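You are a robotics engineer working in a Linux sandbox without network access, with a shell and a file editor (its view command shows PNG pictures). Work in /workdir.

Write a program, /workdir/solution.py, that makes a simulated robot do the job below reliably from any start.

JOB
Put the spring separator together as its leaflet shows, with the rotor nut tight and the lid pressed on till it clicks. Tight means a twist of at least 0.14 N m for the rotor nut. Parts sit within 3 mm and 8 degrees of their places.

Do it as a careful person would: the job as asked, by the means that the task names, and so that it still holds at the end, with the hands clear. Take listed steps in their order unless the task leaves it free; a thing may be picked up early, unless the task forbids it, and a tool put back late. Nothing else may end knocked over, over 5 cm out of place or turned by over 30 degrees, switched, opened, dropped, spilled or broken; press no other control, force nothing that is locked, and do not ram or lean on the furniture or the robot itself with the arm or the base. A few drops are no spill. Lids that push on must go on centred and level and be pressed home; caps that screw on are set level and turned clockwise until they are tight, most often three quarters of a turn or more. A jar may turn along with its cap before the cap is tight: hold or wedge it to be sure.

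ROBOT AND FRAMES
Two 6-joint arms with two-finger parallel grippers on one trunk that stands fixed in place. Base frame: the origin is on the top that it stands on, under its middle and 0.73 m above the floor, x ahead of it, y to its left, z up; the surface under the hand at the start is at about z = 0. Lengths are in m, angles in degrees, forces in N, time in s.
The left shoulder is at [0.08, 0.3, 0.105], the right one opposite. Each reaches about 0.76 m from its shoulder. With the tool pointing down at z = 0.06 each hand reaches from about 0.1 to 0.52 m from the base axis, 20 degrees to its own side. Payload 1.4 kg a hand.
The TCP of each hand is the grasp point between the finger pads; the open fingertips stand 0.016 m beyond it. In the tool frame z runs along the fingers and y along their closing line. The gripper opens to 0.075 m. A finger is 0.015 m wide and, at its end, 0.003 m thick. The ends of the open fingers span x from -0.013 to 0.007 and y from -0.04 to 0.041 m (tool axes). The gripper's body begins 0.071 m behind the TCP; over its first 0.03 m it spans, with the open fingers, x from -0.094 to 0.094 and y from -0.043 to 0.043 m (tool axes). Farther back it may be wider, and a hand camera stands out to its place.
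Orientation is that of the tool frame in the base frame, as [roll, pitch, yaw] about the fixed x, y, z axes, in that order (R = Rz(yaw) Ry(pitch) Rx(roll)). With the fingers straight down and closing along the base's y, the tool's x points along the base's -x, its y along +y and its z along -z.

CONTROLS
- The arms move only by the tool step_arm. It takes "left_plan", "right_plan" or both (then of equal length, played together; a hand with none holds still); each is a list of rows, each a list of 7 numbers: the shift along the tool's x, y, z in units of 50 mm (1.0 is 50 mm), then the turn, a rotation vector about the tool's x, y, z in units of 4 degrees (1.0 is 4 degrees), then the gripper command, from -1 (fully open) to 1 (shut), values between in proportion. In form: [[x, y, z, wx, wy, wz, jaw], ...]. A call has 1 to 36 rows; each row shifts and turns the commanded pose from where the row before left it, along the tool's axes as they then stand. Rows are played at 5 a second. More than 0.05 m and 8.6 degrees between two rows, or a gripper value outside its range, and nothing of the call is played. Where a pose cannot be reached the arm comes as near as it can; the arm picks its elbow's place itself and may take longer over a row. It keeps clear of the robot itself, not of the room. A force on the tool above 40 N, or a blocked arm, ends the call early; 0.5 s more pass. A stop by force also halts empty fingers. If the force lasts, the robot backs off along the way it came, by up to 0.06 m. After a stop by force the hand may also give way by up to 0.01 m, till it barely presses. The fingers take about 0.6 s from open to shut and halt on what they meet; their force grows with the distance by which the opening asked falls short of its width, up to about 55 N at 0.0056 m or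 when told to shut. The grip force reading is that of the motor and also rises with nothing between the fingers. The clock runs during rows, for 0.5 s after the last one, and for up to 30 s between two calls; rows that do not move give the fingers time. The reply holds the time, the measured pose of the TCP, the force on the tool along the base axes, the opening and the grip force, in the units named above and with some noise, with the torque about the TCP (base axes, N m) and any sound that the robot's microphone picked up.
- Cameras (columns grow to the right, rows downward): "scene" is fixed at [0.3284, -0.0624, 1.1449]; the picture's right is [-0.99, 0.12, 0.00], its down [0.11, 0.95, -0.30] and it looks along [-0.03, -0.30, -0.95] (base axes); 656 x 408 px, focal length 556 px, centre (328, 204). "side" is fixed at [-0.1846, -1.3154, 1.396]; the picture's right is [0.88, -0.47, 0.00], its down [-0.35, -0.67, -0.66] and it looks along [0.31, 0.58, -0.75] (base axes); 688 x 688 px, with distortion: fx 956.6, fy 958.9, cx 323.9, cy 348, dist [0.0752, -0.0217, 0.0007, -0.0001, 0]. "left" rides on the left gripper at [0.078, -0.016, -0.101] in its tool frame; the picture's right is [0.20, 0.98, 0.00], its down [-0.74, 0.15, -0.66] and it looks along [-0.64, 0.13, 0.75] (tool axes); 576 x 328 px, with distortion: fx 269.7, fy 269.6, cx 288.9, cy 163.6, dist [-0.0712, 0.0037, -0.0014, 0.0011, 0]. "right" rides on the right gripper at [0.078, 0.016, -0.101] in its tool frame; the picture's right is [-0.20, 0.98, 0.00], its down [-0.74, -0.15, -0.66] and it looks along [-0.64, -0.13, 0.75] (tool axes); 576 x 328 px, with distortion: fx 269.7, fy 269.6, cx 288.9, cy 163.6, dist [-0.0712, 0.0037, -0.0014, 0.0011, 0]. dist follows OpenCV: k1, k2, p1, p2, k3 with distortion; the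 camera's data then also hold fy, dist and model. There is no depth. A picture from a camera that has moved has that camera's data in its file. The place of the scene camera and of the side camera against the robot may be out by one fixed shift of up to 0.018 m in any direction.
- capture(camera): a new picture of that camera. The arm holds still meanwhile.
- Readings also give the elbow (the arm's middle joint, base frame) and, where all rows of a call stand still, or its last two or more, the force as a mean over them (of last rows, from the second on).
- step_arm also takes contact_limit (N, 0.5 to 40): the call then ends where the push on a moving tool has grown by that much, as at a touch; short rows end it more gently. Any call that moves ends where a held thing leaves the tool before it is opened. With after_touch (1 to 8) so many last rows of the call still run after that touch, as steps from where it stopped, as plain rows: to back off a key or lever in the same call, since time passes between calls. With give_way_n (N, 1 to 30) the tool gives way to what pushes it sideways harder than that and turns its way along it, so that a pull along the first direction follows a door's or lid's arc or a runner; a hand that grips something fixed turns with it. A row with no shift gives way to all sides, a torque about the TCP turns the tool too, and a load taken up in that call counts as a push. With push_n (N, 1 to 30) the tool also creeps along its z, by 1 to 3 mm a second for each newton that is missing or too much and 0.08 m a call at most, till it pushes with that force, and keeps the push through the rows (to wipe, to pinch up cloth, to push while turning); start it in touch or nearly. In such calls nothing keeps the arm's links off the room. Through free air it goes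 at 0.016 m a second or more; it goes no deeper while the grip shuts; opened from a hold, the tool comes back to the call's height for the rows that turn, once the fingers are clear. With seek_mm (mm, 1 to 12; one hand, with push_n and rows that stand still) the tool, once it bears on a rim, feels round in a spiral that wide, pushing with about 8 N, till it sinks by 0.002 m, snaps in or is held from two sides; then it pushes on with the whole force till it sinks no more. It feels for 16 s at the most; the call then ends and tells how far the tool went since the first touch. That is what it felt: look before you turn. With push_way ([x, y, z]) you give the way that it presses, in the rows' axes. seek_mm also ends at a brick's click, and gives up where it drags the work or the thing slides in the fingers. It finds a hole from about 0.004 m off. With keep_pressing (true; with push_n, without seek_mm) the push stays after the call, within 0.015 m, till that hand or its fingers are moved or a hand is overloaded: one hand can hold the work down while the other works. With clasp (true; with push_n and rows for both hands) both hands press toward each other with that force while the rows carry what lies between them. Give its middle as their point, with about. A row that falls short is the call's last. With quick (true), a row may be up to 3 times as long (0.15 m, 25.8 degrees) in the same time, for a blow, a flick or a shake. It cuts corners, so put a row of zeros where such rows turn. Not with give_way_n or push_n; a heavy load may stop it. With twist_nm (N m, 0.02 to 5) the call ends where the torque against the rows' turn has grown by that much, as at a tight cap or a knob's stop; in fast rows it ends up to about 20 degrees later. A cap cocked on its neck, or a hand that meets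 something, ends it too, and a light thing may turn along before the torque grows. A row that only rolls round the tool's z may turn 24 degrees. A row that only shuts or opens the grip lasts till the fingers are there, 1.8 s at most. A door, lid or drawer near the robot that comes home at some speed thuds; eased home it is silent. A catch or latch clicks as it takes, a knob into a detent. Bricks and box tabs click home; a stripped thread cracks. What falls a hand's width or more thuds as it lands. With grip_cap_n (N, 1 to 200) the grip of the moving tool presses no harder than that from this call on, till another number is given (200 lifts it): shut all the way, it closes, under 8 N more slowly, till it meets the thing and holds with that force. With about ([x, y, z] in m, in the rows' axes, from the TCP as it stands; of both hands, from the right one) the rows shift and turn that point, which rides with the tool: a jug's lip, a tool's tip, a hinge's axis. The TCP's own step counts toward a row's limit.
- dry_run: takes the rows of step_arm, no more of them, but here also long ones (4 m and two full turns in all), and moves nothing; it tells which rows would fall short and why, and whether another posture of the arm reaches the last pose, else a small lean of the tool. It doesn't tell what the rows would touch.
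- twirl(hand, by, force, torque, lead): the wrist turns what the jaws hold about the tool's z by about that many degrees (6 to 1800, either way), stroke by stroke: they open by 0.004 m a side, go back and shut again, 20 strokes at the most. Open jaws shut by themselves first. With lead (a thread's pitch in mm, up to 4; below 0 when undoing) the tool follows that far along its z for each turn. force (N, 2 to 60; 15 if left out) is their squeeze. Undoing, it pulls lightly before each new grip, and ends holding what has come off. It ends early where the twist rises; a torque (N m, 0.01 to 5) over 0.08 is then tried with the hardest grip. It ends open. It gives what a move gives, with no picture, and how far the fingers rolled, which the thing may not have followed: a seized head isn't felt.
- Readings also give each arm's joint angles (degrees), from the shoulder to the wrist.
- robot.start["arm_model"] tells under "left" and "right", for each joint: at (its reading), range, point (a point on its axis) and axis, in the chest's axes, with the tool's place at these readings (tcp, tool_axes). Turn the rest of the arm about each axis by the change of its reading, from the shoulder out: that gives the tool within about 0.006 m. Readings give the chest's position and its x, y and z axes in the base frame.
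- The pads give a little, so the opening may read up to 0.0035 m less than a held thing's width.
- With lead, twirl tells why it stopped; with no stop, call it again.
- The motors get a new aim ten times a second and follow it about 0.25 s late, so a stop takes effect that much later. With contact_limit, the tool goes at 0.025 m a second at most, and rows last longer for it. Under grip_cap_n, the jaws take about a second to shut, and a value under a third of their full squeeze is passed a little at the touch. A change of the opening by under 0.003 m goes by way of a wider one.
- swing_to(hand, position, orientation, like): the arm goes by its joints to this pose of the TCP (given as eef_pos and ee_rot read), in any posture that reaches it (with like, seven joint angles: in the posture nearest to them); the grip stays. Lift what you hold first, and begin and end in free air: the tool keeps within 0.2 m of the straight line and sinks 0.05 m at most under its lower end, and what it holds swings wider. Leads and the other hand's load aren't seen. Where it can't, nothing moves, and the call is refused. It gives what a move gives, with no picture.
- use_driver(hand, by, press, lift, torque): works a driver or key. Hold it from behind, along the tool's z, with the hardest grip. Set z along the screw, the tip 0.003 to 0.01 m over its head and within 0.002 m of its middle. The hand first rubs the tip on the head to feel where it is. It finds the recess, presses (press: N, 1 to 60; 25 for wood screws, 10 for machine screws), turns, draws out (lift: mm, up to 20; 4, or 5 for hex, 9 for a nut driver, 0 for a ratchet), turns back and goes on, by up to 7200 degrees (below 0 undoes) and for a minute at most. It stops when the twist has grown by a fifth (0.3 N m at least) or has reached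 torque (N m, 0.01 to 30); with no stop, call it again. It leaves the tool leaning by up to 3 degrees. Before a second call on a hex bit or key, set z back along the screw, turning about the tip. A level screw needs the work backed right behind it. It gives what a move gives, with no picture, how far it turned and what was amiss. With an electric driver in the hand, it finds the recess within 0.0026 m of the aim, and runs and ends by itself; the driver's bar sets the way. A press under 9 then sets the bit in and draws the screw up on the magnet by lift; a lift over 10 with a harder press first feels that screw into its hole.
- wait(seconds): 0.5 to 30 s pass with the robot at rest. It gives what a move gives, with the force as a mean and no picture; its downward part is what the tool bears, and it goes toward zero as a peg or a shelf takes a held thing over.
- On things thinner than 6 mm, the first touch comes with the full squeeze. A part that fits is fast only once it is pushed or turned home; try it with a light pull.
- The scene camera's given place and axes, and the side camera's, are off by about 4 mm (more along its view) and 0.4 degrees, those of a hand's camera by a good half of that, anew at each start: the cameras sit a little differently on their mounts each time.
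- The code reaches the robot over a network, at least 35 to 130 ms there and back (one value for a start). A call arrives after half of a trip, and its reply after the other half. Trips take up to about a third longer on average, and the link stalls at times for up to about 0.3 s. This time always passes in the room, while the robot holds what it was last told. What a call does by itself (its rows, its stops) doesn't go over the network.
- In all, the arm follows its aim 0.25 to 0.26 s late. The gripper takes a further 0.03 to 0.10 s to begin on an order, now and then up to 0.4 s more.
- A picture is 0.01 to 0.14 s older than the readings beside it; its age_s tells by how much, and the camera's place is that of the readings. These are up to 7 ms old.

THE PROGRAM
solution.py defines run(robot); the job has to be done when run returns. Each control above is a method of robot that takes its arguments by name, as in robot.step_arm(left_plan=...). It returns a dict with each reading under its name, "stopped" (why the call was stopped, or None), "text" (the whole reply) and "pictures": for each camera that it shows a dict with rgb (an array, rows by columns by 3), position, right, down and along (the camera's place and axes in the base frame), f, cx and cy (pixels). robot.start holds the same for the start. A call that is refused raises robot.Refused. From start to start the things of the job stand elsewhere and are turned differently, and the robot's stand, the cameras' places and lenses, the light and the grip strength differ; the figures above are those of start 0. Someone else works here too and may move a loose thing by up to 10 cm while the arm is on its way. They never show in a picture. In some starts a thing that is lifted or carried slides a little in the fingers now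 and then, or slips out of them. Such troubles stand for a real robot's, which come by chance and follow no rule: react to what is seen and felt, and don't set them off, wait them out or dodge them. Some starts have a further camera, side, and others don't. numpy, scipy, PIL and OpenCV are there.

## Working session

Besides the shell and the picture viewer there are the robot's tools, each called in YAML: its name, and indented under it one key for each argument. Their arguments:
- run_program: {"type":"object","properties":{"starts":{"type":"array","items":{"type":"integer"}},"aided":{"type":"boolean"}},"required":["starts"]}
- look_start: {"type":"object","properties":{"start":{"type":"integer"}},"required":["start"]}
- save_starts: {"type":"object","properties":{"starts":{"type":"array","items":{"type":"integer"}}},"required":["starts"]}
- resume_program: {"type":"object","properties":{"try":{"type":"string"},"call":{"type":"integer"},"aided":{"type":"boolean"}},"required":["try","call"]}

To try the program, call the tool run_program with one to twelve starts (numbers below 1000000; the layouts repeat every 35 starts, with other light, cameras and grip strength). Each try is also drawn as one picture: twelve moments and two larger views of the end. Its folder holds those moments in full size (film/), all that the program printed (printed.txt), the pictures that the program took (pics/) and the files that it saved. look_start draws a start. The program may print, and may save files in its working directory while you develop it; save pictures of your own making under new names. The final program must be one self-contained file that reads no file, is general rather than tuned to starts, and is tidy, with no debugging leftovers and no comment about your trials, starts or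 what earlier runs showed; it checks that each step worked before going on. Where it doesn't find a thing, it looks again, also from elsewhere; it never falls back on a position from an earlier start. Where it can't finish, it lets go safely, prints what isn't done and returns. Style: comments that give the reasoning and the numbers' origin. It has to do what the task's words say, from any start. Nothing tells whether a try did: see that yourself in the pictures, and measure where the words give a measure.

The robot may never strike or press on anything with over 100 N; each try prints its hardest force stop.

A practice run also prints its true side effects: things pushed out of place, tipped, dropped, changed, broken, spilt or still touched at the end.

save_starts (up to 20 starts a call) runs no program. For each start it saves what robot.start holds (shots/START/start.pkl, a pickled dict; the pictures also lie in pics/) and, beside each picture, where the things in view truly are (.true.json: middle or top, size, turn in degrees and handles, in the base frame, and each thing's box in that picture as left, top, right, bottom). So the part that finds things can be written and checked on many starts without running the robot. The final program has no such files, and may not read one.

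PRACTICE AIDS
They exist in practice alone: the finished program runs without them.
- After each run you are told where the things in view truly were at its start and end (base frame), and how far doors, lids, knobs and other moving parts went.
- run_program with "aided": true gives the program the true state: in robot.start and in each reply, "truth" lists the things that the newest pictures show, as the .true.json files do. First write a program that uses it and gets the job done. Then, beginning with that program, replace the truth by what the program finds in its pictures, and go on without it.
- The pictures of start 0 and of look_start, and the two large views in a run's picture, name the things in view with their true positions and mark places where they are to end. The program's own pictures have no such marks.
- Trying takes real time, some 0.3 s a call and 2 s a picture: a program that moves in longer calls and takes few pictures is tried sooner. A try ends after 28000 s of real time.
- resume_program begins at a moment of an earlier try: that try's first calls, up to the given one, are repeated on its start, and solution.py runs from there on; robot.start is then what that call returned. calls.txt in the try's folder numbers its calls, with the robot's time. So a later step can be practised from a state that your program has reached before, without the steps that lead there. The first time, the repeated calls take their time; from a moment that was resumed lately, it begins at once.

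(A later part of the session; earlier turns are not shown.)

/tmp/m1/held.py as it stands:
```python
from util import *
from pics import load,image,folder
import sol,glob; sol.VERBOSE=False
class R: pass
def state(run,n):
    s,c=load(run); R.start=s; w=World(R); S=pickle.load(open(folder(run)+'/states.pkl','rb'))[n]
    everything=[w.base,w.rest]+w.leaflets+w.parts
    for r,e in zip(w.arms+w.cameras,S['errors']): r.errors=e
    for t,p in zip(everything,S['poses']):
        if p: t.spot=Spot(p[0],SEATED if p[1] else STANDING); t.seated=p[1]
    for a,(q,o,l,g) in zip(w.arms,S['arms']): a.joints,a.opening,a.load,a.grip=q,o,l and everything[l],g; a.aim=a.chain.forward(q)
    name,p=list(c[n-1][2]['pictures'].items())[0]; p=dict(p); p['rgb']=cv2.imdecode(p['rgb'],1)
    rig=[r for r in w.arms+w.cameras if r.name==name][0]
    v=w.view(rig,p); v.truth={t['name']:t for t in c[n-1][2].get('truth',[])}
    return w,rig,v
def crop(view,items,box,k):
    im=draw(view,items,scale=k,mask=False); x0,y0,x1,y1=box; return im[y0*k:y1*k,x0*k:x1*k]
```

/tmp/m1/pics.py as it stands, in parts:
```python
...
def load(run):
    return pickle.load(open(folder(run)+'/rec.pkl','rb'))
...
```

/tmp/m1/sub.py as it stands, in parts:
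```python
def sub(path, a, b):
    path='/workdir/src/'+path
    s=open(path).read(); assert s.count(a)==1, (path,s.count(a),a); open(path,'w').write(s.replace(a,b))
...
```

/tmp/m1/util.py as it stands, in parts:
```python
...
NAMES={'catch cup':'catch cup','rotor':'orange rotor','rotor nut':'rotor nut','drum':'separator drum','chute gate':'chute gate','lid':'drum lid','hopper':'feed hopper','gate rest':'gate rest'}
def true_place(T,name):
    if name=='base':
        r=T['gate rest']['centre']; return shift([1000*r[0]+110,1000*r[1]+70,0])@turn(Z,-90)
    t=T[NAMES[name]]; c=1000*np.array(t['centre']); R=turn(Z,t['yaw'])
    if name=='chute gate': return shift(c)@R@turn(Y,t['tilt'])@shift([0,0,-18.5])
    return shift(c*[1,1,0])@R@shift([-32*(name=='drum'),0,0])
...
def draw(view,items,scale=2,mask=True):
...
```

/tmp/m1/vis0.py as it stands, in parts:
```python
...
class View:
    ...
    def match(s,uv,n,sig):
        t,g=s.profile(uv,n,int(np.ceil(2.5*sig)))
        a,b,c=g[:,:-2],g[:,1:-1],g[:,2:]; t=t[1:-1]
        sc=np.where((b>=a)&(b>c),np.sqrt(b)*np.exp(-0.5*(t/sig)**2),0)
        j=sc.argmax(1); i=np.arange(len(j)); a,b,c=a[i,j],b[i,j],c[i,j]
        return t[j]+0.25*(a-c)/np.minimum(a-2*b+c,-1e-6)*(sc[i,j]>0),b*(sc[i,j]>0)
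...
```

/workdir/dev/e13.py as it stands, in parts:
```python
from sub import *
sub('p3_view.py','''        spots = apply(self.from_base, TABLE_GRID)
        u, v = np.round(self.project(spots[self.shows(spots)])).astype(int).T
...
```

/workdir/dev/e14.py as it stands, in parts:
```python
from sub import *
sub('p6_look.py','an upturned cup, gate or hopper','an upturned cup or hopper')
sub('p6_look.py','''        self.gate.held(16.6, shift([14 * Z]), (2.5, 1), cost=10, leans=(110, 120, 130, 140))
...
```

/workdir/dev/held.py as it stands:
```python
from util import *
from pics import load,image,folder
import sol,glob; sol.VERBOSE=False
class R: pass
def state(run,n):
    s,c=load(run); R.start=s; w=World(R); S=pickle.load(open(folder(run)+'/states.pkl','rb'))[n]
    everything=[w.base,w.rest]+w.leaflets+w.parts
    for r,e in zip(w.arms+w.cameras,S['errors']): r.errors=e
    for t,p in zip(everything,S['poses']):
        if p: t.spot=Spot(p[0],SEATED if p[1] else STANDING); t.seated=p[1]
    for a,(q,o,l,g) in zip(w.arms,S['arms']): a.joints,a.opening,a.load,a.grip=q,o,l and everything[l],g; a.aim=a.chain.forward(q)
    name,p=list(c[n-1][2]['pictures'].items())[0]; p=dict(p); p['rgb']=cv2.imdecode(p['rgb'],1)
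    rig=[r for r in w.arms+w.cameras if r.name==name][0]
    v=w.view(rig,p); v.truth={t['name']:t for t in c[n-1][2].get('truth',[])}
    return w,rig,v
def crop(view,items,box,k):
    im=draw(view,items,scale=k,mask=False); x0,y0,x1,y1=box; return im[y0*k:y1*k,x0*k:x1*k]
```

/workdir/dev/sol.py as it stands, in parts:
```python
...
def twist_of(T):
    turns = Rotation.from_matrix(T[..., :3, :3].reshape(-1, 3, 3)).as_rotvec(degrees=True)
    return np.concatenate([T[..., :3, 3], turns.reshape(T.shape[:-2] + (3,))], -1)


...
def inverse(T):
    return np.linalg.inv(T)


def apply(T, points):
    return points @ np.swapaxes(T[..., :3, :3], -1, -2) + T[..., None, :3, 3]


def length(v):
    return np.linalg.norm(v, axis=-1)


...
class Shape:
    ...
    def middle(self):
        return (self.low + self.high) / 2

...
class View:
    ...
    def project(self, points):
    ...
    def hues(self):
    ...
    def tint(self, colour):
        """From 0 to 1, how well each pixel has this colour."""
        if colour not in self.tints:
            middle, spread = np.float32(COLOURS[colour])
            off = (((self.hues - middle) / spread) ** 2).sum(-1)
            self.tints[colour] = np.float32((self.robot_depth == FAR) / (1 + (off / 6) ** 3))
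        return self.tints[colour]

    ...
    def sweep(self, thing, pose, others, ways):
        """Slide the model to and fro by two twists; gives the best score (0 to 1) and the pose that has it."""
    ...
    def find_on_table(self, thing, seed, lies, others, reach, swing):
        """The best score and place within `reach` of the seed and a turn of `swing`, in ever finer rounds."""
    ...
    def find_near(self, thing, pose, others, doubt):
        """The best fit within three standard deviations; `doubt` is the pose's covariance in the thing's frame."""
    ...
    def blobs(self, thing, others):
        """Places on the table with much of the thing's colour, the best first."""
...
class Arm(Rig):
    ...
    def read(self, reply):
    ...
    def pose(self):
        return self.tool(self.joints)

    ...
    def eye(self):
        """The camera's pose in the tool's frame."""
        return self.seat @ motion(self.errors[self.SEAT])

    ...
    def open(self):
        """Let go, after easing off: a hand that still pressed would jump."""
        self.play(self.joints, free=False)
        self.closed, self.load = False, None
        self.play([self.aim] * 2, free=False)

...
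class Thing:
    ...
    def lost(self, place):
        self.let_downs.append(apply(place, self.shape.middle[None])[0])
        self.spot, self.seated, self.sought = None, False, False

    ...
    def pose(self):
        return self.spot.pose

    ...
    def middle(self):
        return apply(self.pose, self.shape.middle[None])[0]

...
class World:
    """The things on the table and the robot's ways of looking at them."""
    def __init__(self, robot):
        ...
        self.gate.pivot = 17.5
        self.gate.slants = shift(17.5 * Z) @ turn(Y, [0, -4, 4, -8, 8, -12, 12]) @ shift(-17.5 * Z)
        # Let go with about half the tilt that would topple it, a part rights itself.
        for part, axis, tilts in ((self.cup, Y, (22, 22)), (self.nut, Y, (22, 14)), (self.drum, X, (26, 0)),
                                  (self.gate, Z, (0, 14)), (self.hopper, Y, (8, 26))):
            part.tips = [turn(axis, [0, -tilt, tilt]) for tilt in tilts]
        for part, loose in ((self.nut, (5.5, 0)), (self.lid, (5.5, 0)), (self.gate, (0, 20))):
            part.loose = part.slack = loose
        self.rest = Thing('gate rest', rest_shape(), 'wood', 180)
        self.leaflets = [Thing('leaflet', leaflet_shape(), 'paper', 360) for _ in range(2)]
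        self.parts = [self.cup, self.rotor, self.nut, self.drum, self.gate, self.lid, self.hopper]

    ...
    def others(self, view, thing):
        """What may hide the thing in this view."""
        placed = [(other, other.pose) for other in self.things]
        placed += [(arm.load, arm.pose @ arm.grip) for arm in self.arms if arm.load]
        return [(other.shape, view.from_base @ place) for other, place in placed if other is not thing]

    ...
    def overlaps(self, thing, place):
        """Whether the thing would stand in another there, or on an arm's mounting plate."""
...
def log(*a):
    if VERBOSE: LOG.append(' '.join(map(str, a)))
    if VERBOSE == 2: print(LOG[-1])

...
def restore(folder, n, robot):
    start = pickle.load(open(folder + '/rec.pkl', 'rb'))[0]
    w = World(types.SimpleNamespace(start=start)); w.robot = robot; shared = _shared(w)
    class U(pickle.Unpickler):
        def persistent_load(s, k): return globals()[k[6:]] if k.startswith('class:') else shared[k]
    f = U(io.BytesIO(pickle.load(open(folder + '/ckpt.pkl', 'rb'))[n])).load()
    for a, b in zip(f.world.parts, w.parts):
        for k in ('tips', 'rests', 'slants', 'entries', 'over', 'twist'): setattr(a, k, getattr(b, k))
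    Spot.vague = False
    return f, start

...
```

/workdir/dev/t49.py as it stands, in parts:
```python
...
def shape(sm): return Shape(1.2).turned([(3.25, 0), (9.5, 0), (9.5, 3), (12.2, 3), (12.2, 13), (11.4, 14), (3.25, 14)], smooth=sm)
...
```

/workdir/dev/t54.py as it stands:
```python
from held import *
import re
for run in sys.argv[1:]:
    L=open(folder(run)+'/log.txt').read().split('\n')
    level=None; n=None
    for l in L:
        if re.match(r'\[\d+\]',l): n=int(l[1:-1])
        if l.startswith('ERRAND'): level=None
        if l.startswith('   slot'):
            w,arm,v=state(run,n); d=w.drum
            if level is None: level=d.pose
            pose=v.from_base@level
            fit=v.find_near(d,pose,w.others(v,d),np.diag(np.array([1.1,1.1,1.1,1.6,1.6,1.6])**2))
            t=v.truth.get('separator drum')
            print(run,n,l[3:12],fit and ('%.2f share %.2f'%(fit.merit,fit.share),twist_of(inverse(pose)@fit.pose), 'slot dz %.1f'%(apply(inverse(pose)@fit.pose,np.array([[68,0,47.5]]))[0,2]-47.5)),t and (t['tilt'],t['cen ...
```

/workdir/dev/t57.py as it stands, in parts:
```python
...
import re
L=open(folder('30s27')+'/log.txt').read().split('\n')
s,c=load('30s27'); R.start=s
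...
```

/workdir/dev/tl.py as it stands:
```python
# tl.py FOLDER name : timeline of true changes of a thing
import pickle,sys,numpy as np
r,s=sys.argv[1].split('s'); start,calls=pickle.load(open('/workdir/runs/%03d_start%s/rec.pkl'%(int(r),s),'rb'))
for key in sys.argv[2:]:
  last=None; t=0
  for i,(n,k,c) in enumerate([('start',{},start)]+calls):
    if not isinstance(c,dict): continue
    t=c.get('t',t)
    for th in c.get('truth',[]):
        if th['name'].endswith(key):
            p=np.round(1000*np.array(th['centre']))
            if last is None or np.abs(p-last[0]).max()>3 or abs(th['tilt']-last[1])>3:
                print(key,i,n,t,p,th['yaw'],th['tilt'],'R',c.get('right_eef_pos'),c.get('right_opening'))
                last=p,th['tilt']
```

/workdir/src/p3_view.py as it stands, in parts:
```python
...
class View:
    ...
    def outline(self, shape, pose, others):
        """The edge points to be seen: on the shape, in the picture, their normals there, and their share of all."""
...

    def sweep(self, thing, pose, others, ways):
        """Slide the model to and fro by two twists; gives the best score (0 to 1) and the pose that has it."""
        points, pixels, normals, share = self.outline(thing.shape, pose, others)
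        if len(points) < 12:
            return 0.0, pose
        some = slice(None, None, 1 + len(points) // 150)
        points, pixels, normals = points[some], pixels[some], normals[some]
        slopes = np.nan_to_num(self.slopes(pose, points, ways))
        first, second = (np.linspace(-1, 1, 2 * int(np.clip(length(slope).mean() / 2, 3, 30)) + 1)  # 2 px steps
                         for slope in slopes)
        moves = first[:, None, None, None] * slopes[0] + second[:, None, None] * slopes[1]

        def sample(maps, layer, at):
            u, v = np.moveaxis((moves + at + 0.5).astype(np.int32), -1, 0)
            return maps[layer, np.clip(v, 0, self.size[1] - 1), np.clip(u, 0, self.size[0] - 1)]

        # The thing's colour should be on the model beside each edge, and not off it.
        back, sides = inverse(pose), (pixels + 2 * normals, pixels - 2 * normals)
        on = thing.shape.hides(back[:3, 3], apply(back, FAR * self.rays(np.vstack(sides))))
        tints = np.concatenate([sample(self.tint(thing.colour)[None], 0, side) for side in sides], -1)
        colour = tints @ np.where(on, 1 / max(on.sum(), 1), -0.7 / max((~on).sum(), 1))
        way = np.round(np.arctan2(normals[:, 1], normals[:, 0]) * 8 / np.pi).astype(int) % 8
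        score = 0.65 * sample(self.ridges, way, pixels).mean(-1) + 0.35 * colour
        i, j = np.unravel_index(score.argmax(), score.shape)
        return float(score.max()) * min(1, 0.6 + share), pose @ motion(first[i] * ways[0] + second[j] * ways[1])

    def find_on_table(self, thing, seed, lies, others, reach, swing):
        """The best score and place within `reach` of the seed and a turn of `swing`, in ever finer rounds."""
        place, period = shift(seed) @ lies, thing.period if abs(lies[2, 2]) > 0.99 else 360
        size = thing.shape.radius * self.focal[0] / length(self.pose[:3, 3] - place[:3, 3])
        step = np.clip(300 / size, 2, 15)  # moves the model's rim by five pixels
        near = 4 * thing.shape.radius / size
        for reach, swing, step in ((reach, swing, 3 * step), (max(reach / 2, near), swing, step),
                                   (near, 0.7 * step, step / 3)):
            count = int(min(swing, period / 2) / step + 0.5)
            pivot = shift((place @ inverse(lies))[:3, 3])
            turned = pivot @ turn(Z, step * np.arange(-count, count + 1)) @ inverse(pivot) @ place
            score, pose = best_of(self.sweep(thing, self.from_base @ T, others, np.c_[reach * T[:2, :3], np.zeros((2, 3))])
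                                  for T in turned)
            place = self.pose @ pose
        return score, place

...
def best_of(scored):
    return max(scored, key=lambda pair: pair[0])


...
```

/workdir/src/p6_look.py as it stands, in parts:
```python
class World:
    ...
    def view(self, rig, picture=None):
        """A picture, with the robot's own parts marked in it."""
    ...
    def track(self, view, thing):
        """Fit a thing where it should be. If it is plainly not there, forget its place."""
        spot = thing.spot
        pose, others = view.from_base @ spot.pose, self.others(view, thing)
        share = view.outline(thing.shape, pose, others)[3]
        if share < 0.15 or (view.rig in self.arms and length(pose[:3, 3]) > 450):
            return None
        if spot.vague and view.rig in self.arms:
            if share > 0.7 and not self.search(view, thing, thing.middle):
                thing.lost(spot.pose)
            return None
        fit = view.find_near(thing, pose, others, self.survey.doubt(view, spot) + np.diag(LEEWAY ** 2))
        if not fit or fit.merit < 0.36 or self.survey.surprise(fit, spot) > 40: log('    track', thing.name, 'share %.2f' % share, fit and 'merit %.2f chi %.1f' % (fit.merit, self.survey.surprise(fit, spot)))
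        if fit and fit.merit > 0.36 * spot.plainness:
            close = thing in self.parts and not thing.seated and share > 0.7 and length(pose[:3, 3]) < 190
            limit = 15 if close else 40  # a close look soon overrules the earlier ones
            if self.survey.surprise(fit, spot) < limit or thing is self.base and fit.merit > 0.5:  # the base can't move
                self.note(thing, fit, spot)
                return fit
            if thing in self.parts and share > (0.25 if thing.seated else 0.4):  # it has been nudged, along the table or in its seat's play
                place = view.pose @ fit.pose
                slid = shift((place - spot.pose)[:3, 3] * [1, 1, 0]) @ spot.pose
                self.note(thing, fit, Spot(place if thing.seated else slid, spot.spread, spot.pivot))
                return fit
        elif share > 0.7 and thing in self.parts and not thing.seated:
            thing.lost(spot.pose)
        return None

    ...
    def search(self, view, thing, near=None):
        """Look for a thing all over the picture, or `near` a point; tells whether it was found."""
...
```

View /tmp/a.png

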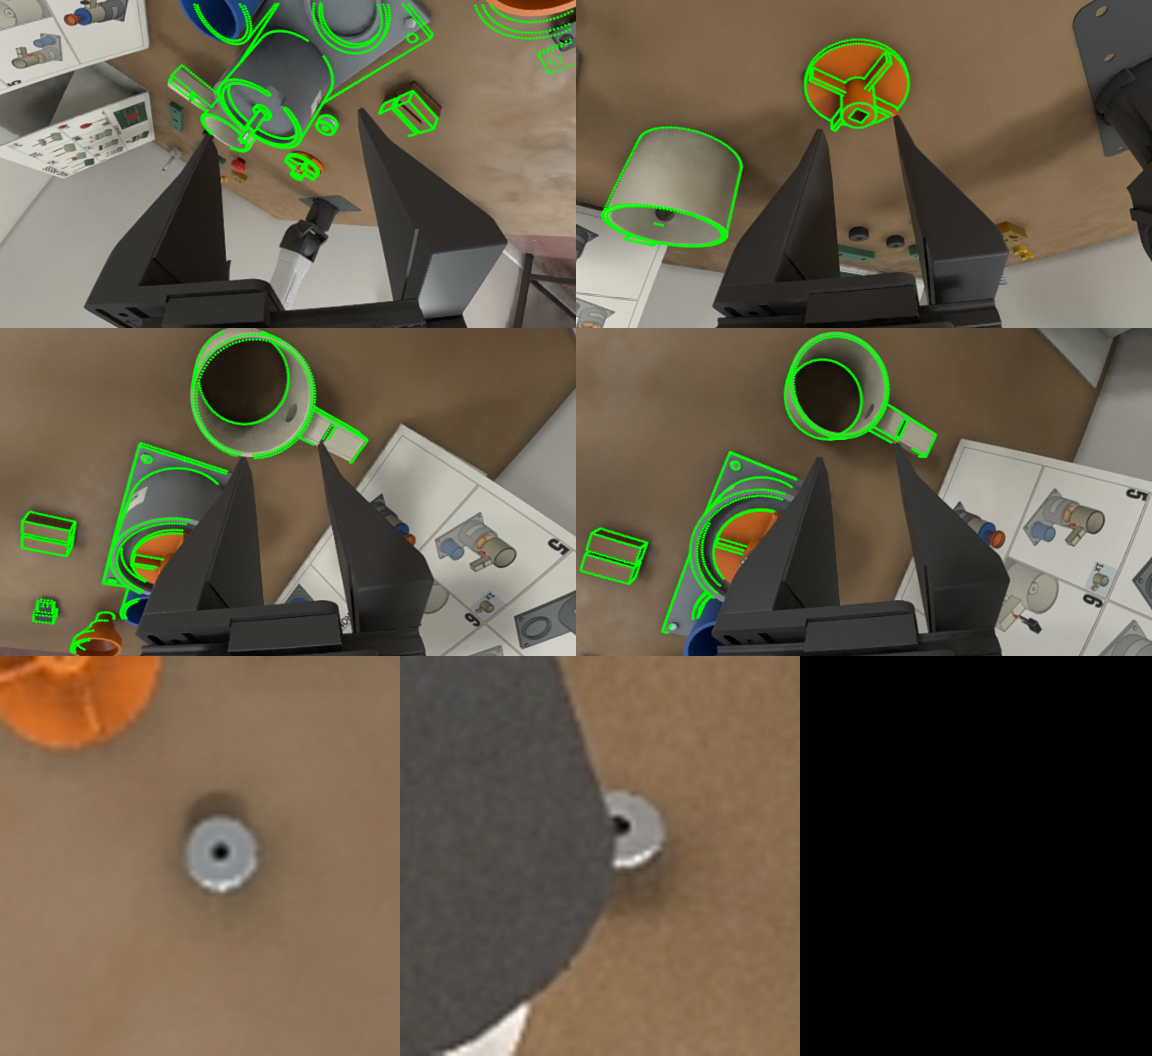

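```bash
cd /workdir/dev; export OMP_NUM_THREADS=1 OPENBLAS_NUM_THREADS=1; cat > t58.py <<'E'
from held import *
ims=[]
for n in (45,251,257):
    w,rig,v=state('30s21',n); d=w.drum; others=w.others(v,d); pose=v.from_base@d.pose
    fit=v.find_near(d,pose,others,np.diag(np.array([1.5,1.5,1.1,1.6,1.6,1.6])**2))
    print(n,fit.merit,fit.sure,twist_of(inverse(pose)@fit.pose),v.sweep(d,fit.pose,others,np.eye(6)[:2]*0.01)[0],rig.table_hue)
    for seed in (d.middle*[1,1,0],*v.blobs(d,others)[:2]):
        score,place=v.find_on_table(d,seed,d.rests[0],others,max(20,0.7*d.shape.radius),180)
        print('  ',seed,score,twist_of(inverse(d.pose)@place),w.overlaps(d,place))
    ims.append((255*v.tint('cream')).astype(np.uint8))
    c=v.project(apply(fit.pose,np.array([[70,0,47.5],[90,0,47.5],[0,38,30],[0,-38,30],[-38,0,30],[38,0,50]]))); c=np.nan_to_num(c).astype(int).clip(0,[575,327]); print(v.hues[c[:,1],c[:,0]])
cv2.imwrite('/tmp/a.png',np.vstack(ims))
E
python3 t58.py
```

```text
45 0.3674405894403766 True [-0.39  1.03 -0.25 -0.07 -0.4   0.29] 0.6810831244584034 [ 0.19 -0.27  4.65]
   [389.62 115.67   0.  ] 0.6921066017307262 [-1.17  0.8  -0.03 -0.12 -0.19  3.28] False
   [456. 124.   0.] 0.2326555710347369 [ 67.79 -76.43   0.37  -0.05  -0.23 -36.6 ] False
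   [656. 208.   0.] 0.1294558528147028 [ 232.15   89.43    0.59    0.3    -0.19 -177.94] False
[[-0.16  0.13  0.1 ]
 [-0.16  0.16  0.48]
 [-0.08  0.07 -0.03]
 [-0.15  0.15  0.36]
 [-0.12  0.12  0.19]
 [-0.16  0.13  0.1 ]]
251 0.6655310307193435 True [-1.24  0.66 -0.74  0.33  0.06 -0.1 ] 0.8395800196514942 [ 0.19 -0.26  4.6 ]
   [389.65 116.65   0.  ] 0.8112765389486636 [ -1.55   0.93   0.    -0.03   0.02 117.73] False
   [400. 112.   0.] 0.8051506158501995 [ -0.84   0.4    0.    -0.03   0.02 118.55] False
   [512. 116.   0.] 0.4363463746118796 [181.27   2.22   0.04  -0.03  -0.01  19.04] False
[[-0.17  0.14 -0.02]
 [-0.16  0.15  0.57]
 [-0.17  0.14  0.55]
 [-0.12  0.04 -0.26]
 [-0.14  0.12  0.56]
 [-0.16  0.14  0.41]]
257 0.7289028039392236 True [-0.7   0.63 -0.86 -0.46 -0.01 -0.02] 0.8444746195500834 [ 0.19 -0.28  4.47]
   [389.51 116.79   0.  ] 0.8262815214535797 [ -1.24   0.96   0.    -0.02   0.02 112.39] False
   [396. 132.   0.] 0.8169048062426945 [ -0.89  -0.     0.    -0.02   0.02 111.86] False
   [656. 324.   0.] 0.32381460969308046 [241.53 202.39  -0.06  -0.03   0.01  66.36] False
[[-0.16  0.14 -0.37]
 [-0.17  0.16  0.61]
 [-0.15  0.1  -0.16]
 [-0.1   0.09  0.16]
 [-0.17  0.16  0.59]
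 [-0.17  0.15  0.49]]
```

```bash
cd /workdir/dev; export OMP_NUM_THREADS=1 OPENBLAS_NUM_THREADS=1; cat > t59.py <<'E'
from held import *
import re,collections
rows=[]
for f in sorted(glob.glob('/workdir/runs/02[7-9]*')+glob.glob('/workdir/runs/030*')):
    try: s,c=pickle.load(open(f+'/rec.pkl','rb')); S=pickle.load(open(f+'/states.pkl','rb')); L=open(f+'/log.txt').read().split('\n')
    except Exception: continue
    R.start=s; w=World(R); ev=[w.base,w.rest]+w.leaflets+w.parts; names=[t.name for t in ev]
    last={t['name']:t for t in s.get('truth',[])}; hist={}
    for i,x in enumerate(c):
        if isinstance(x[2],dict):
            for t in x[2].get('truth',[]): last[t['name']]=t
        hist[i+1]=dict(last)
    n=None
    for l in L:
        if re.match(r'\[\d+\]',l): n=int(l[1:-1])
        m=re.match(r'    track (.*) share ([\d.]+) merit ([\d.]+) chi ([\d.]+)',l)
        if m and n in S and m[1] in NAMES and m[1]!='gate rest' and float(m[2])>0.7 and float(m[3])<=0.36 and 'gate rest' in hist[n]:
            k=names.index(m[1]); p=S[n]['poses'][k]
            if not p or p[1] or not S[n]['poses'][0] or NAMES[m[1]] not in hist[n]: continue
            gauge=S[n]['poses'][0][0][:3,3]-true_place(hist[n],'base')[:3,3]
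            off=length(apply(p[0],ev[k].shape.middle[None])[0]-gauge-1000*np.array(hist[n][NAMES[m[1]]]['centre']))
            rows.append((off<5,c[n-1][1].get('camera'),float(m[3]),m[1][-5:],f[-10:].replace('start','s'),n,round(off),m[4]))
for r in sorted(rows): print(*r)
E
python3 t59.py
```

```text
False right 0.0 drum 29_s18 259 62 122.4
False right 0.0 h cup 029_s6 22 68 100.0
False right 0.0 r nut 27_s50 87 835 27.3
False right 0.01 r nut 29_s13 110 52 13.6
False right 0.02 h cup 27_s64 19 55 36.3
False right 0.02 opper 27_s55 22 62 125.9
False right 0.05  gate 29_s18 692 572 16.7
False right 0.07  gate 29_s18 449 311 32.8
False right 0.18  gate 27_s55 45 225 11.1
False side 0.14 r nut 27_s46 143 305 3.4
False side 0.15 r nut 27_s46 132 315 5.3
False side 0.15 r nut 27_s46 138 303 8.2
False side 0.27  gate 27_s55 79 163 3.4
False side 0.29 r nut 27_s46 134 311 11.1
True left 0.31  gate 30_s19 273 1 7.1
True left 0.32 drum 27_s50 103 1 5.9
True left 0.33  gate 30_s19 271 1 17.5
True left 0.34  gate 30_s19 265 1 3.2
True left 0.34  gate 30_s19 269 1 19.9
True left 0.34 r nut 27_s50 83 2 10.1
True right 0.25  gate 27_s55 100 1 4.1
True right 0.27  gate 30_s88 19 2 2.1
True right 0.3  gate 29_s18 25 2 2.5
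True right 0.31  gate 30_s28 86 1 3.5
True right 0.32  gate 27_s53 16 2 5.7
True right 0.32  gate 27_s60 54 2 4.0
True right 0.32 rotor 30_s17 5 0 3.6
True right 0.33  gate 29_s18 18 1 2.0
True right 0.34  gate 27_s44 279 1 9.7
True right 0.34 r nut 27_s44 43 2 1.8
True right 0.35  gate 30_s88 15 1 2.8
True right 0.35 drum 27_s44 43 1 5.6
True right 0.35 h cup 30_s17 5 1 3.3
True right 0.36  gate 30_s88 26 2 1.2
True right 0.36 drum 30_s21 45 1 5.8
True right 0.36 opper 27_s53 20 1 5.4
True right 0.36 r nut 029_s6 45 1 2.5
True scene 0.33  gate 27_s53 22 2 0.2
True side 0.17 r nut 30_s27 61 0 0.1
True side 0.17 r nut 30_s27 66 0 0.1
True side 0.18 r nut 30_s27 147 0 0.1
True side 0.18 r nut 30_s27 227 0 0.1
True side 0.18 r nut 30_s27 232 0 0.3
True side 0.19 r nut 30_s27 71 0 0.3
True side 0.19 r nut 30_s27 272 0 0.2
True side 0.2 r nut 30_s27 187 0 0.3
True side 0.2 r nut 30_s27 192 0 0.1
True side 0.2 r nut 30_s27 197 0 0.3
True side 0.2 r nut 30_s27 237 0 0.2
True side 0.2 r nut 30_s27 267 0 0.1
True side 0.21 r nut 30_s27 363 0 0.1
True side 0.21 r nut 30_s27 368 0 0.2
True side 0.23 r nut 30_s27 6 0 0.2
True side 0.23 r nut 30_s27 277 0 0.3
True side 0.23 r nut 30_s27 323 0 0.1
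True side 0.23 r nut 30_s27 373 0 0.1
True side 0.27 r nut 30_s27 312 0 0.3
True side 0.28 r nut 30_s27 317 0 0.2
True side 0.29 r nut 30_s27 307 0 0.1
True side 0.3 r nut 30_s27 23 0 0.2
True side 0.3 r nut 30_s27 33 0 0.2
True side 0.32 r nut 30_s27 28 0 0.1
True side 0.33 r nut 29_s18 6 1 0.2
```

```bash
cd /workdir/dev; export OMP_NUM_THREADS=1 OPENBLAS_NUM_THREADS=1; python3 - <<'E'
from held import *
w,rig,v=state('30s27',6)
im=draw(v,[(t.shape,v.from_base@t.pose) for t in w.things if t not in w.leaflets],scale=1,mask=True)
cv2.imwrite('/tmp/a.png',np.hstack([im,v.rgb[...,::-1].astype(np.uint8)]))
E
```

```text
(no output)
```

View /tmp/a.png

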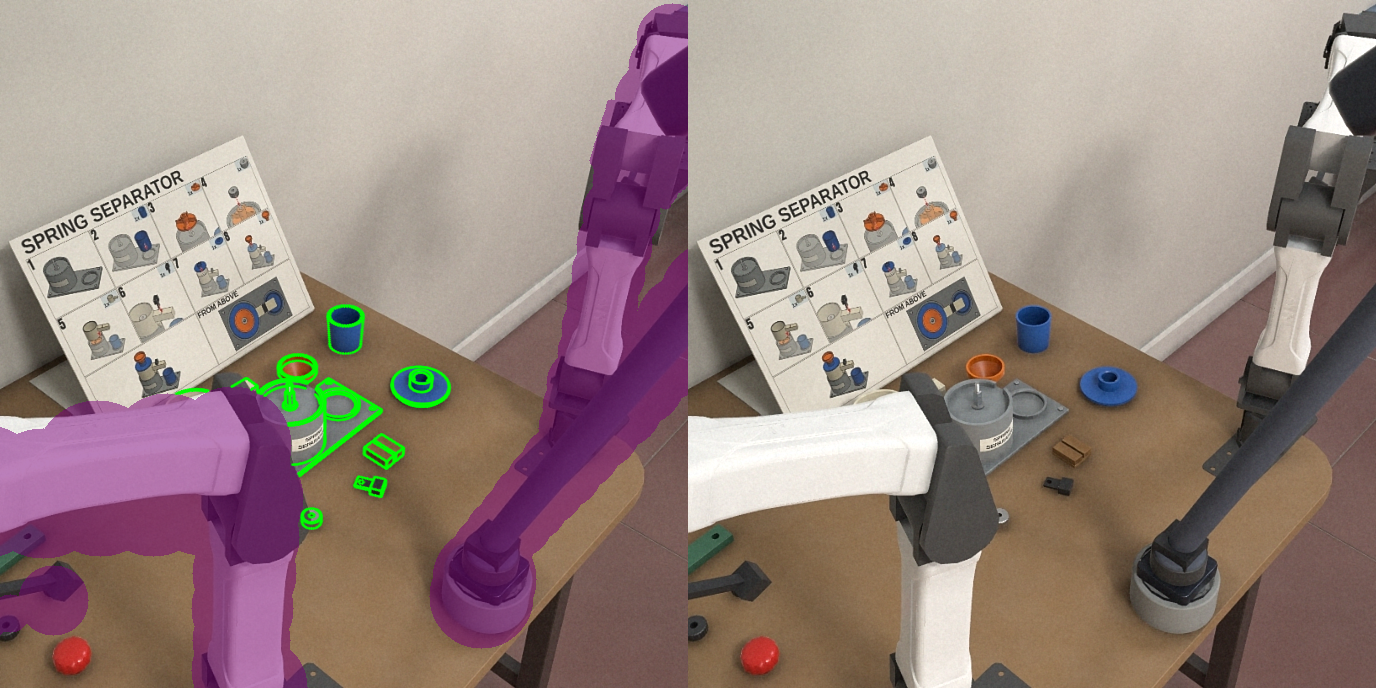

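```bash
cd /workdir/dev; export OMP_NUM_THREADS=1 OPENBLAS_NUM_THREADS=1; cat > e15.py <<'E'
from sub import *
sub('p6_look.py','''            if share > 0.7 and not self.search(view, thing, thing.middle):
                thing.lost(spot.pose)
            return None
''','''            if share > 0.7:
                self.search(view, thing, thing.middle)
            return None
''')
sub('p6_look.py','''        if fit and fit.merit > 0.36 * spot.plainness:
''','''        loose = thing in self.parts and not thing.seated
        if fit and fit.merit > (0.31 if loose else 0.36) * spot.plainness:
''')
sub('p6_look.py','''            close = thing in self.parts and not thing.seated and share > 0.7 and length(pose[:3, 3]) < 190
            limit = 15 if close else 40  # a close look soon overrules the earlier ones
''','''            limit = 15 if loose and share > 0.7 and length(pose[:3, 3]) < 190 else 40  # a close look counts most
''')
sub('p6_look.py','''        elif share > 0.7 and thing in self.parts and not thing.seated:
            thing.lost(spot.pose)
''','''        elif loose and share > 0.7 and (not fit or fit.merit < 0.22) and view.rig in (*self.arms, *spot.seen_by):
            thing.lost(spot.pose)  # a fixed camera that has never seen it may have an elbow in its way
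''')
sub('p3_view.py','''    def sweep(self, thing, pose, others, ways):
        """Slide the model to and fro by two twists; gives the best score (0 to 1) and the pose that has it."""
        points, pixels, normals, share = self.outline(thing.shape, pose, others)
        if len(points) < 12:
            return 0.0, pose
''','''    def sweep(self, thing, pose, others, ways, discount=0):
        """Slide the model to and fro by two twists; gives the best score (0 to 1) and the pose that has it.

        The `discount` keeps a turn that hides the drum's chute from winning for having fewer edges to miss.
        """
        points, pixels, normals, share = self.outline(thing.shape, pose, others)
        if len(points) < 12:
            return 0.0, pose
        weight = min(1, 0.6 + share) * (1 - discount * max(0, 1 - 5 * (points[:, 0] > thing.shape.telltale).mean()))
''')
sub('p3_view.py','float(score.max()) * min(1, 0.6 + share), pose','weight * float(score.max()), pose')
sub('p3_view.py','''            score, pose = best_of(self.sweep(thing, self.from_base @ T, others, np.c_[reach * T[:2, :3], np.zeros((2, 3))])
                                  for T in turned)
''','''            score, pose = best_of(self.sweep(thing, self.from_base @ T, others, reach * T[:2, :3] @ np.eye(3, 6), 0.12)
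                                  for T in turned)
''')
E
python3 e15.py; ./build.sh; python3 t58.py | grep -v "^ *\[\[\?-"; grep -n "ERRAND\|SETBACK\|^verify\|^square\|^released\|REPLY\|CKPT" ../runs/030_start31/log.txt | cut -c1-150
```

```text
45 0.3674405894403766 True [-0.39  1.03 -0.25 -0.07 -0.4   0.29] 0.6810831244584034 [ 0.19 -0.27  4.65]
   [389.62 115.67   0.  ] 0.6385649539623188 [-1.17  0.8  -0.03 -0.12 -0.19  3.28] False
   [456. 124.   0.] 0.31784657922102855 [ 71.33 -77.85   0.38  -0.23  -0.09  74.89] False
   [656. 208.   0.] 0.1294558528147028 [ 232.15   89.43    0.59    0.3    -0.19 -177.94] False
251 0.6655310307193435 True [-1.24  0.66 -0.74  0.33  0.06 -0.1 ] 0.8395800196514942 [ 0.19 -0.26  4.6 ]
   [389.65 116.65   0.  ] 0.8215515706644393 [-1.49  0.93  0.   -0.03 -0.01 -0.23] False
   [400. 112.   0.] 0.8187979488612585 [-0.7   0.41  0.   -0.03 -0.01 -0.26] False
   [512. 116.   0.] 0.4090556629431964 [182.37   2.26   0.04  -0.03  -0.01  19.04] False
257 0.7289028039392236 True [-0.7   0.63 -0.86 -0.46 -0.01 -0.02] 0.8444746195500834 [ 0.19 -0.28  4.47]
   [389.51 116.79   0.  ] 0.8344949284042031 [-1.14  0.96  0.   -0.02 -0.01 -0.59] False
   [396. 132.   0.] 0.8262282940307588 [-0.83  1.22  0.   -0.02 -0.01 -0.64] False
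   [656. 324.   0.] 0.29647940978984555 [231.85 263.3   -0.09  -0.02  -0.01 -34.68] False
47:CKPT 2
73:ERRAND right catch cup seat w 55 gap 71 down 1.00 cam 155 t 50.8
97:released catch cup [-0.48  0.27  0.35 -0.03  0.15 -0.  ]
98:CKPT 38
99:ERRAND right rotor seat w 20 gap 36 down 0.97 cam 104 t 78.5
137:released rotor [ 0.44  0.54  0.04  0.14  0.06 -0.11]
138:CKPT 75
139:ERRAND right rotor nut seat w 24.2 gap 40.2 down 0.97 cam 97 t 123.9
171:released rotor nut [ 0.02 -0.22  5.3   0.02 -0.01  0.  ]
172:CKPT 106
261:CKPT 237
262:ERRAND right drum seat w 24 gap 40 down 0.71 cam 61 t 378.2
300:released drum [ 0.79  0.26  0.28  0.41 -0.07  0.52]
301:CKPT 269
303:ERRAND right chute gate seat w 21.6 gap 37.6 down 0.88 cam 20 t 434.0
436:SETBACK the gate does not go in
437:CKPT 350
444:ERRAND right chute gate seat w 21.6 gap 37.6 down 0.87 cam 16 t 548.9
576:SETBACK the gate does not go in
577:CKPT 439
584:ERRAND right chute gate seat w 21.6 gap 37.6 down 0.87 cam 16 t 657.0
716:SETBACK the gate does not go in
717:CKPT 523
724:ERRAND right chute gate seat w 21.6 gap 37.6 down 0.87 cam 143 t 758.4
782:released chute gate [-0.28  0.57 -0.04 -0.61 -1.44  1.28]
786:verify chute gate True [-1.04  0.56 -1.37  0.54 -2.12  0.56]
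787:CKPT 567
788:CKPT 567
789:ERRAND right lid seat w 32 gap 48 down 0.87 cam 78 t 811.6
812:REPLY None {'heard': 'snap'} open 30.8
817:released lid [ 0.11  0.39  0.43  0.09  0.09 -0.  ]
818:CKPT 593
819:ERRAND right hopper seat w 56 gap 72 down 0.92 cam 111 t 847.1
846:released hopper [-0.38 -0.1  -0.03  0.12 -0.07  0.  ]
847:CKPT 620
854:verify chute gate True [-0.75  0.29 -1.22 -0.14 -0.69  0.81]
```

```bash
cd /workdir/dev; export OMP_NUM_THREADS=1 OPENBLAS_NUM_THREADS=1; sed -n '303,375p' ../runs/030_start31/log.txt | cut -c1-140; python3 tl.py 30s31 gate | head -12 | cut -c1-140; python3 t54.py 30s31 | head -20
```

```text
ERRAND right chute gate seat w 21.6 gap 37.6 down 0.88 cam 20 t 434.0
way right 8 30 [np.int32(0), np.int32(25), 1] 0.0
[271]
look right base 0.41  rest 0.68 h cup 0.56  gate 0.66
shut [-0.34 -0.61  0.7   0.04 -0.03  0.05] 21.0 [-0.3  -0.5   0.61  0.04 -0.13  0.05]
[277]
look right base 0.47  rest 0.59 h cup 0.55
  load chute gate merit 0.72 share 0.58 chi 1.9 off anchor [-0.4  -0.07 -0.3   0.   -0.39  0.35] open 21.0
way right 4 30 [np.int32(0), np.int32(24), 1] 0.0
[279]
    track drum share 0.72 merit 0.36 chi 1.4
look right 
  load chute gate merit 0.67 share 0.59 chi 1.8 off anchor [-0.32 -0.09 -0.25 -0.   -0.37  0.45] open 21.0
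   hover 30.0 [-0.76 -0.72 30.07  0.04  0.15 -0.11] F [ 0.7 -0.1 -0.1] M [ 0.01 -0.02 -0.03] lag [-0.03  0.04 -0.06  0.07  0.04 -0.03] open 
   hover 25.5 [-1.08  0.51 25.18  0.09  0.15 -0.13] F [ 1.8 -0.6  0.3] M [-0.04  0.    0.02] lag [-0.03 -0.03  0.02  0.07  0.04 -0.02] open 
[282]
    track drum share 0.77 merit 0.33 chi 3.6
look right 
  load chute gate merit 0.59 share 0.59 chi 0.7 off anchor [ 0.09 -0.05 -0.05  0.03  0.24  0.15] open 21.0
   hover 22.0 [ 0.93  1.43 24.06 -0.29 -0.35  0.32] F [ 1.4 -0.9  2.2] M [-0.07  0.04 -0.02] lag [ 0.02 -0.11  0.01  0.05 -0.1  -0.07] open 
   hover 20.5 [ 1.46  0.42 20.28  0.19 -0.13 -0.  ] F [-3.9 -1.4 -1.4] M [0.06 0.02 0.04] lag [ 0.08 -0.    0.05 -0.16 -0.02  0.17] open 21.
   hover 20.0 [-0.72 -1.09 20.22 -0.1  -0.15 -0.13] F [-1.4  2.7  1. ] M [-0.08 -0.02 -0.06] lag [-0.08  0.02 -0.   -0.02 -0.05 -0.05] open 
   hover 20.0 [ 0.17 -0.08 19.4   0.09 -0.14 -0.18] F [ 1.7 -0.4 -0.4] M [0.   0.03 0.04] lag [-0.01 -0.02  0.1  -0.15 -0.03  0.11] open 21.
[288]
    track drum share 0.74 merit 0.30 chi 10.5
look right 
  load chute gate merit 0.59 share 0.48 chi 1.9 off anchor [-0.18 -0.12 -0.22  0.03 -0.2   0.29] open 21.0
   slot 1.0 [ 0.67 -0.87 17.27 -0.11 -0.58 -0.07] F [-0.3  0.7 -0.2] M [-0.03 -0.06 -0.02] lag [-0.06  0.03  0.15 -0.35 -0.01  0.04] open 21
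   drum [-0. -0.  0. -0. -0. -0.]
[290]
search seat drum merit 0.28 share 0.75
   hover 25.5 [-0.47  0.52 26.31 -0.02  0.12  0.21] F [-1.1  0.2 -0.9] M [-0.01 -0.01  0.  ] lag [-0.01  0.03 -0.11  0.21  0.01 -0.15] open 
[292]
    track drum share 0.76 merit 0.31 chi 3.2
look right 
  load chute gate merit 0.63 share 0.58 chi 1.7 off anchor [-0.34 -0.07 -0.26  0.04 -0.35  0.14] open 21.0
   hover 22.0 [ 1.06 -0.62 22.88 -0.04 -0.13 -0.06] F [-0.5 -1.  -0.9] M [0.07 0.04 0.06] lag [ 0.04 -0.   -0.02 -0.11 -0.01  0.13] open 21.
   hover 20.5 [-0.3  -0.58 21.07  0.1  -0.03 -0.2 ] F [1.5 0.6 1.6] M [-0.01  0.   -0.02] lag [-0.03  0.01 -0.04  0.   -0.    0.06] open 21.
   hover 20.0 [-0.   -0.18 19.87  0.1  -0.02 -0.2 ] F [ 1.  -0.8  0.5] M [0.03 0.02 0.02] lag [-0.   -0.02  0.04 -0.09  0.01  0.11] open 21.
[297]
    track drum share 0.72 merit 0.32 chi 0.6
look right 
  load chute gate merit 0.59 share 0.60 chi 1.6 off anchor [-0.32 -0.15 -0.24  0.05 -0.37  0.28] open 21.0
   slot 1.0 [ 0.33 -1.79 18.41 -0.79 -0.48 -0.15] F [-2.   0.4  0.2] M [-0.05 -0.06 -0.02] lag [-0.17 -0.15  0.32 -0.54 -0.13 -0.01] open 21
   drum [-0. -0.  0. -0. -0. -0.]
[299]
search seat drum merit 0.38 share 0.76
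   hover 25.5 [-1.02  1.01 25.98 -0.05  0.21 -0.1 ] F [-0.3 -0.9 -2. ] M [0.04 0.02 0.08] lag [-0.01 -0.1   0.01  0.09  0.07 -0.01] open 21.
[301]
    track drum share 0.76 merit 0.36 chi 2.2
look right 
  load chute gate merit 0.55 share 0.59 chi 2.1 off anchor [ 0.26 -0.03 -0.06  0.07  0.69 -0.16] open 21.0
   hover 22.0 [ 0.99 -0.61 23.79 -0.37  0.39  0.18] F [ 3.5 -1.5  1.2] M [0.02 0.06 0.02] lag [ 0.13 -0.01 -0.17  0.06  0.16  0.04] open 21.
   hover 20.5 [ 0.24  0.58 20.12  0.43 -0.21  0.07] F [-1.   0.1 -2.1] M [ 0.09 -0.09  0.06] lag [-0.03  0.09 -0.02  0.07 -0.1  -0.03] open 
   hover 20.0 [ 0.13 -0.19 20.22  0.34 -0.21 -0.  ] F [-0.7  0.6  0.2] M [-0.01  0.01  0.01] lag [-0.04  0.09 -0.06  0.07 -0.09 -0.02] open 
[306]
    track drum share 0.74 merit 0.28 chi 5.5
look right 
  load chute gate merit 0.55 share 0.47 chi 1.6 off anchor [-0.33 -0.16 -0.27  0.03 -0.33  0.29] open 21.0
   slot 1.0 [-0.89 -0.31 16.48  0.29 -0.98 -0.57] F [-1.2  1.  -2.3] M [-0.01 -0.04 -0.02] lag [-0.11 -0.08  0.36 -0.48  0.04  0.13] open 21
   drum [ 0.  0.  0. -0. -0.  0.]
[308]
search seat drum merit 0.22 share 0.74
   hover 25.5 [-0.24 -1.25 25.85  0.12 -0.14 -0.32] F [-1.2  0.6 -1.8] M [-0.04 -0.04 -0.05] lag [-0.05  0.03 -0.01 -0.09 -0.03  0.11] open 
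[310]
    track drum share 0.76 merit 0.33 chi 4.9
look right 
  load chute gate merit 0.52 share 0.60 chi 2.1 off anchor [ 0.25 -0.01 -0.06  0.1   0.68 -0.31] open 21.0
   hover 22.0 [ 0.28  0.19 22.18 -0.15  0.28  0.43] F [ 4.1 -0.6  2. ] M [-0.09  0.01 -0.02] lag [ 0.06  0.08 -0.13  0.19  0.06 -0.19] open 
   hover 20.5 [ 0.22  0.17 21.84 -0.2   0.38  0.44] F [-0.3  1.1  0.9] M [-0.04  0.03  0.  ] lag [ 0.08  0.07 -0.22  0.28  0.09 -0.19] open 
[314]
    track drum share 0.74 merit 0.31 chi 0.9
look right 
gate 0 start 0.0 [ 137. -114.    6.] 96.0 90 R [0.3975, -0.2969, 0.1212] 0.075
gate 276 step_arm 451.7 [ 137. -115.   33.] -103.0 90 R [0.135, -0.0964, 0.0536] 0.021
gate 278 step_arm 457.8 [ 301. -104.  150.] 91.0 1 R [0.3034, -0.1182, 0.1661] 0.021
gate 281 step_arm 459.8 [ 299. -104.  143.] 91.0 1 R [0.3006, -0.1178, 0.1592] 0.021
gate 284 step_arm 461.9 [ 299. -102.  138.] 91.0 0 R [0.3008, -0.1154, 0.1546] 0.021
gate 289 step_arm 469.1 [ 298. -103.  142.] 91.0 0 R [0.2994, -0.1173, 0.1581] 0.021
gate 295 step_arm 473.0 [ 299. -104.  137.] 91.0 0 R [0.3013, -0.118, 0.1538] 0.021
gate 300 step_arm 479.8 [ 299. -102.  143.] 91.0 1 R [0.3006, -0.1156, 0.1596] 0.021
gate 303 step_arm 482.1 [ 299. -100.  138.] 91.0 1 R [0.3014, -0.1145, 0.154] 0.021
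gate 305 step_arm 487.2 [ 299. -101.  134.] 91.0 1 R [0.3013, -0.116, 0.1505] 0.021
gate 307 step_arm 488.6 [ 301. -102.  142.] 91.0 0 R [0.3024, -0.1153, 0.1586] 0.021
gate 313 step_arm 496.1 [ 298. -101.  135.] 90.0 1 R [0.3001, -0.1162, 0.1505] 0.021
30s31 288 slot 1.0  ('0.31 share 0.74', array([-0.04, -0.43, -0.66, -0.81, -0.4 ,  0.13]), 'slot dz -0.2') (0, [0.298, -0.065, 0.101])
30s31 297 slot 1.0  ('0.34 share 0.72', array([ 0.24, -0.1 , -0.35, -0.13, -0.04,  0.07]), 'slot dz -0.3') (0, [0.298, -0.065, 0.101])
30s31 306 slot 1.0  ('0.30 share 0.75', array([-0.03, -0.25, -0.6 , -0.79, -0.38,  0.81]), 'slot dz -0.2') (0, [0.299, -0.065, 0.101])
30s31 314 slot 1.0  ('0.31 share 0.73', array([-0.42, -0.42, -0.43, -0.51, -0.36,  0.18]), 'slot dz -0.0') (0, [0.298, -0.065, 0.101])
30s31 325 slot 1.0  ('0.32 share 0.75', array([-0.57, -0.47, -0.43, -0.19, -0.08,  0.47]), 'slot dz -0.3') (0, [0.298, -0.065, 0.101])
30s31 337 slot 1.0  ('0.30 share 0.71', array([-0.22, -0.14, -0.57, -0.58, -0.12,  0.44]), 'slot dz -0.4') (0, [0.298, -0.065, 0.101])
30s31 347 slot 1.0  ('0.30 share 0.75', array([-1.48, -0.92, -0.83, -1.02, -0.47,  1.2 ]), 'slot dz -0.3') (0, [0.299, -0.063, 0.101])
30s31 377 slot 1.0  ('0.35 share 0.73', array([ 0.6 ,  0.14, -0.  ,  0.02, -0.33,  0.49]), 'slot dz 0.4') (0, [0.299, -0.064, 0.101])
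30s31 386 slot 1.0  ('0.35 share 0.72', array([ 1.02,  0.22, -0.12,  0.18, -0.37,  0.71]), 'slot dz 0.3') (0, [0.299, -0.064, 0.101])
30s31 398 slot 1.0  ('0.31 share 0.72', array([ 0.62, -0.25, -0.16,  0.06, -0.41,  1.01]), 'slot dz 0.3') (0, [0.299, -0.064, 0.101])
30s31 400 slot 2.5  ('0.34 share 0.73', array([ 0.72, -0.25, -0.01,  0.27, -0.28,  1.2 ]), 'slot dz 0.3') (0, [0.299, -0.064, 0.101])
30s31 408 slot 1.0  ('0.32 share 0.74', array([ 1.03, -0.18, -0.03,  0.12, -0.33,  0.32]), 'slot dz 0.4') (0, [0.299, -0.065, 0.101])
30s31 419 slot 1.0  ('0.36 share 0.60', array([1.21, 0.42, 0.29, 0.81, 0.  , 0.08]), 'slot dz 0.3') (0, [0.299, -0.065, 0.101])
30s31 428 slot 1.0  ('0.30 share 0.58', array([ 0.58, -0.36,  0.56,  0.83,  0.05,  0.28]), 'slot dz 0.5') (0, [0.299, -0.065, 0.101])
30s31 436 slot 1.0  ('0.32 share 0.71', array([-0.12, -0.42, -0.16,  0.22, -0.29,  0.58]), 'slot dz 0.2') (0, [0.299, -0.064, 0.101])
30s31 466 slot 1.0  ('0.34 share 0.72', array([-0.11, -0.35,  0.07, -0.02, -0.2 ,  0.22]), 'slot dz 0.3') (0, [0.299, -0.064, 0.101])
30s31 468 slot 2.5  ('0.32 share 0.72', array([-0.52, -0.39, -0.07,  0.4 , -0.13,  0.25]), 'slot dz 0.1') (0, [0.299, -0.064, 0.101])
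30s31 476 slot 1.0  ('0.35 share 0.73', array([ 0.54,  0.42,  0.02,  0.04, -0.27,  0.24]), 'slot dz 0.3') (0, [0.299, -0.065, 0.101])
30s31 484 slot 1.0  ('0.32 share 0.66', array([ 0.13, -0.9 , -0.12, -0.62, -0.2 ,  0.42]), 'slot dz 0.1') (0, [0.299, -0.065, 0.101])
30s31 492 slot 1.0  ('0.30 share 0.65', array([ 0.05, -0.17, -0.08,  0.04, -0.21,  0.42]), 'slot dz 0.2') (0, [0.299, -0.065, 0.101])
```

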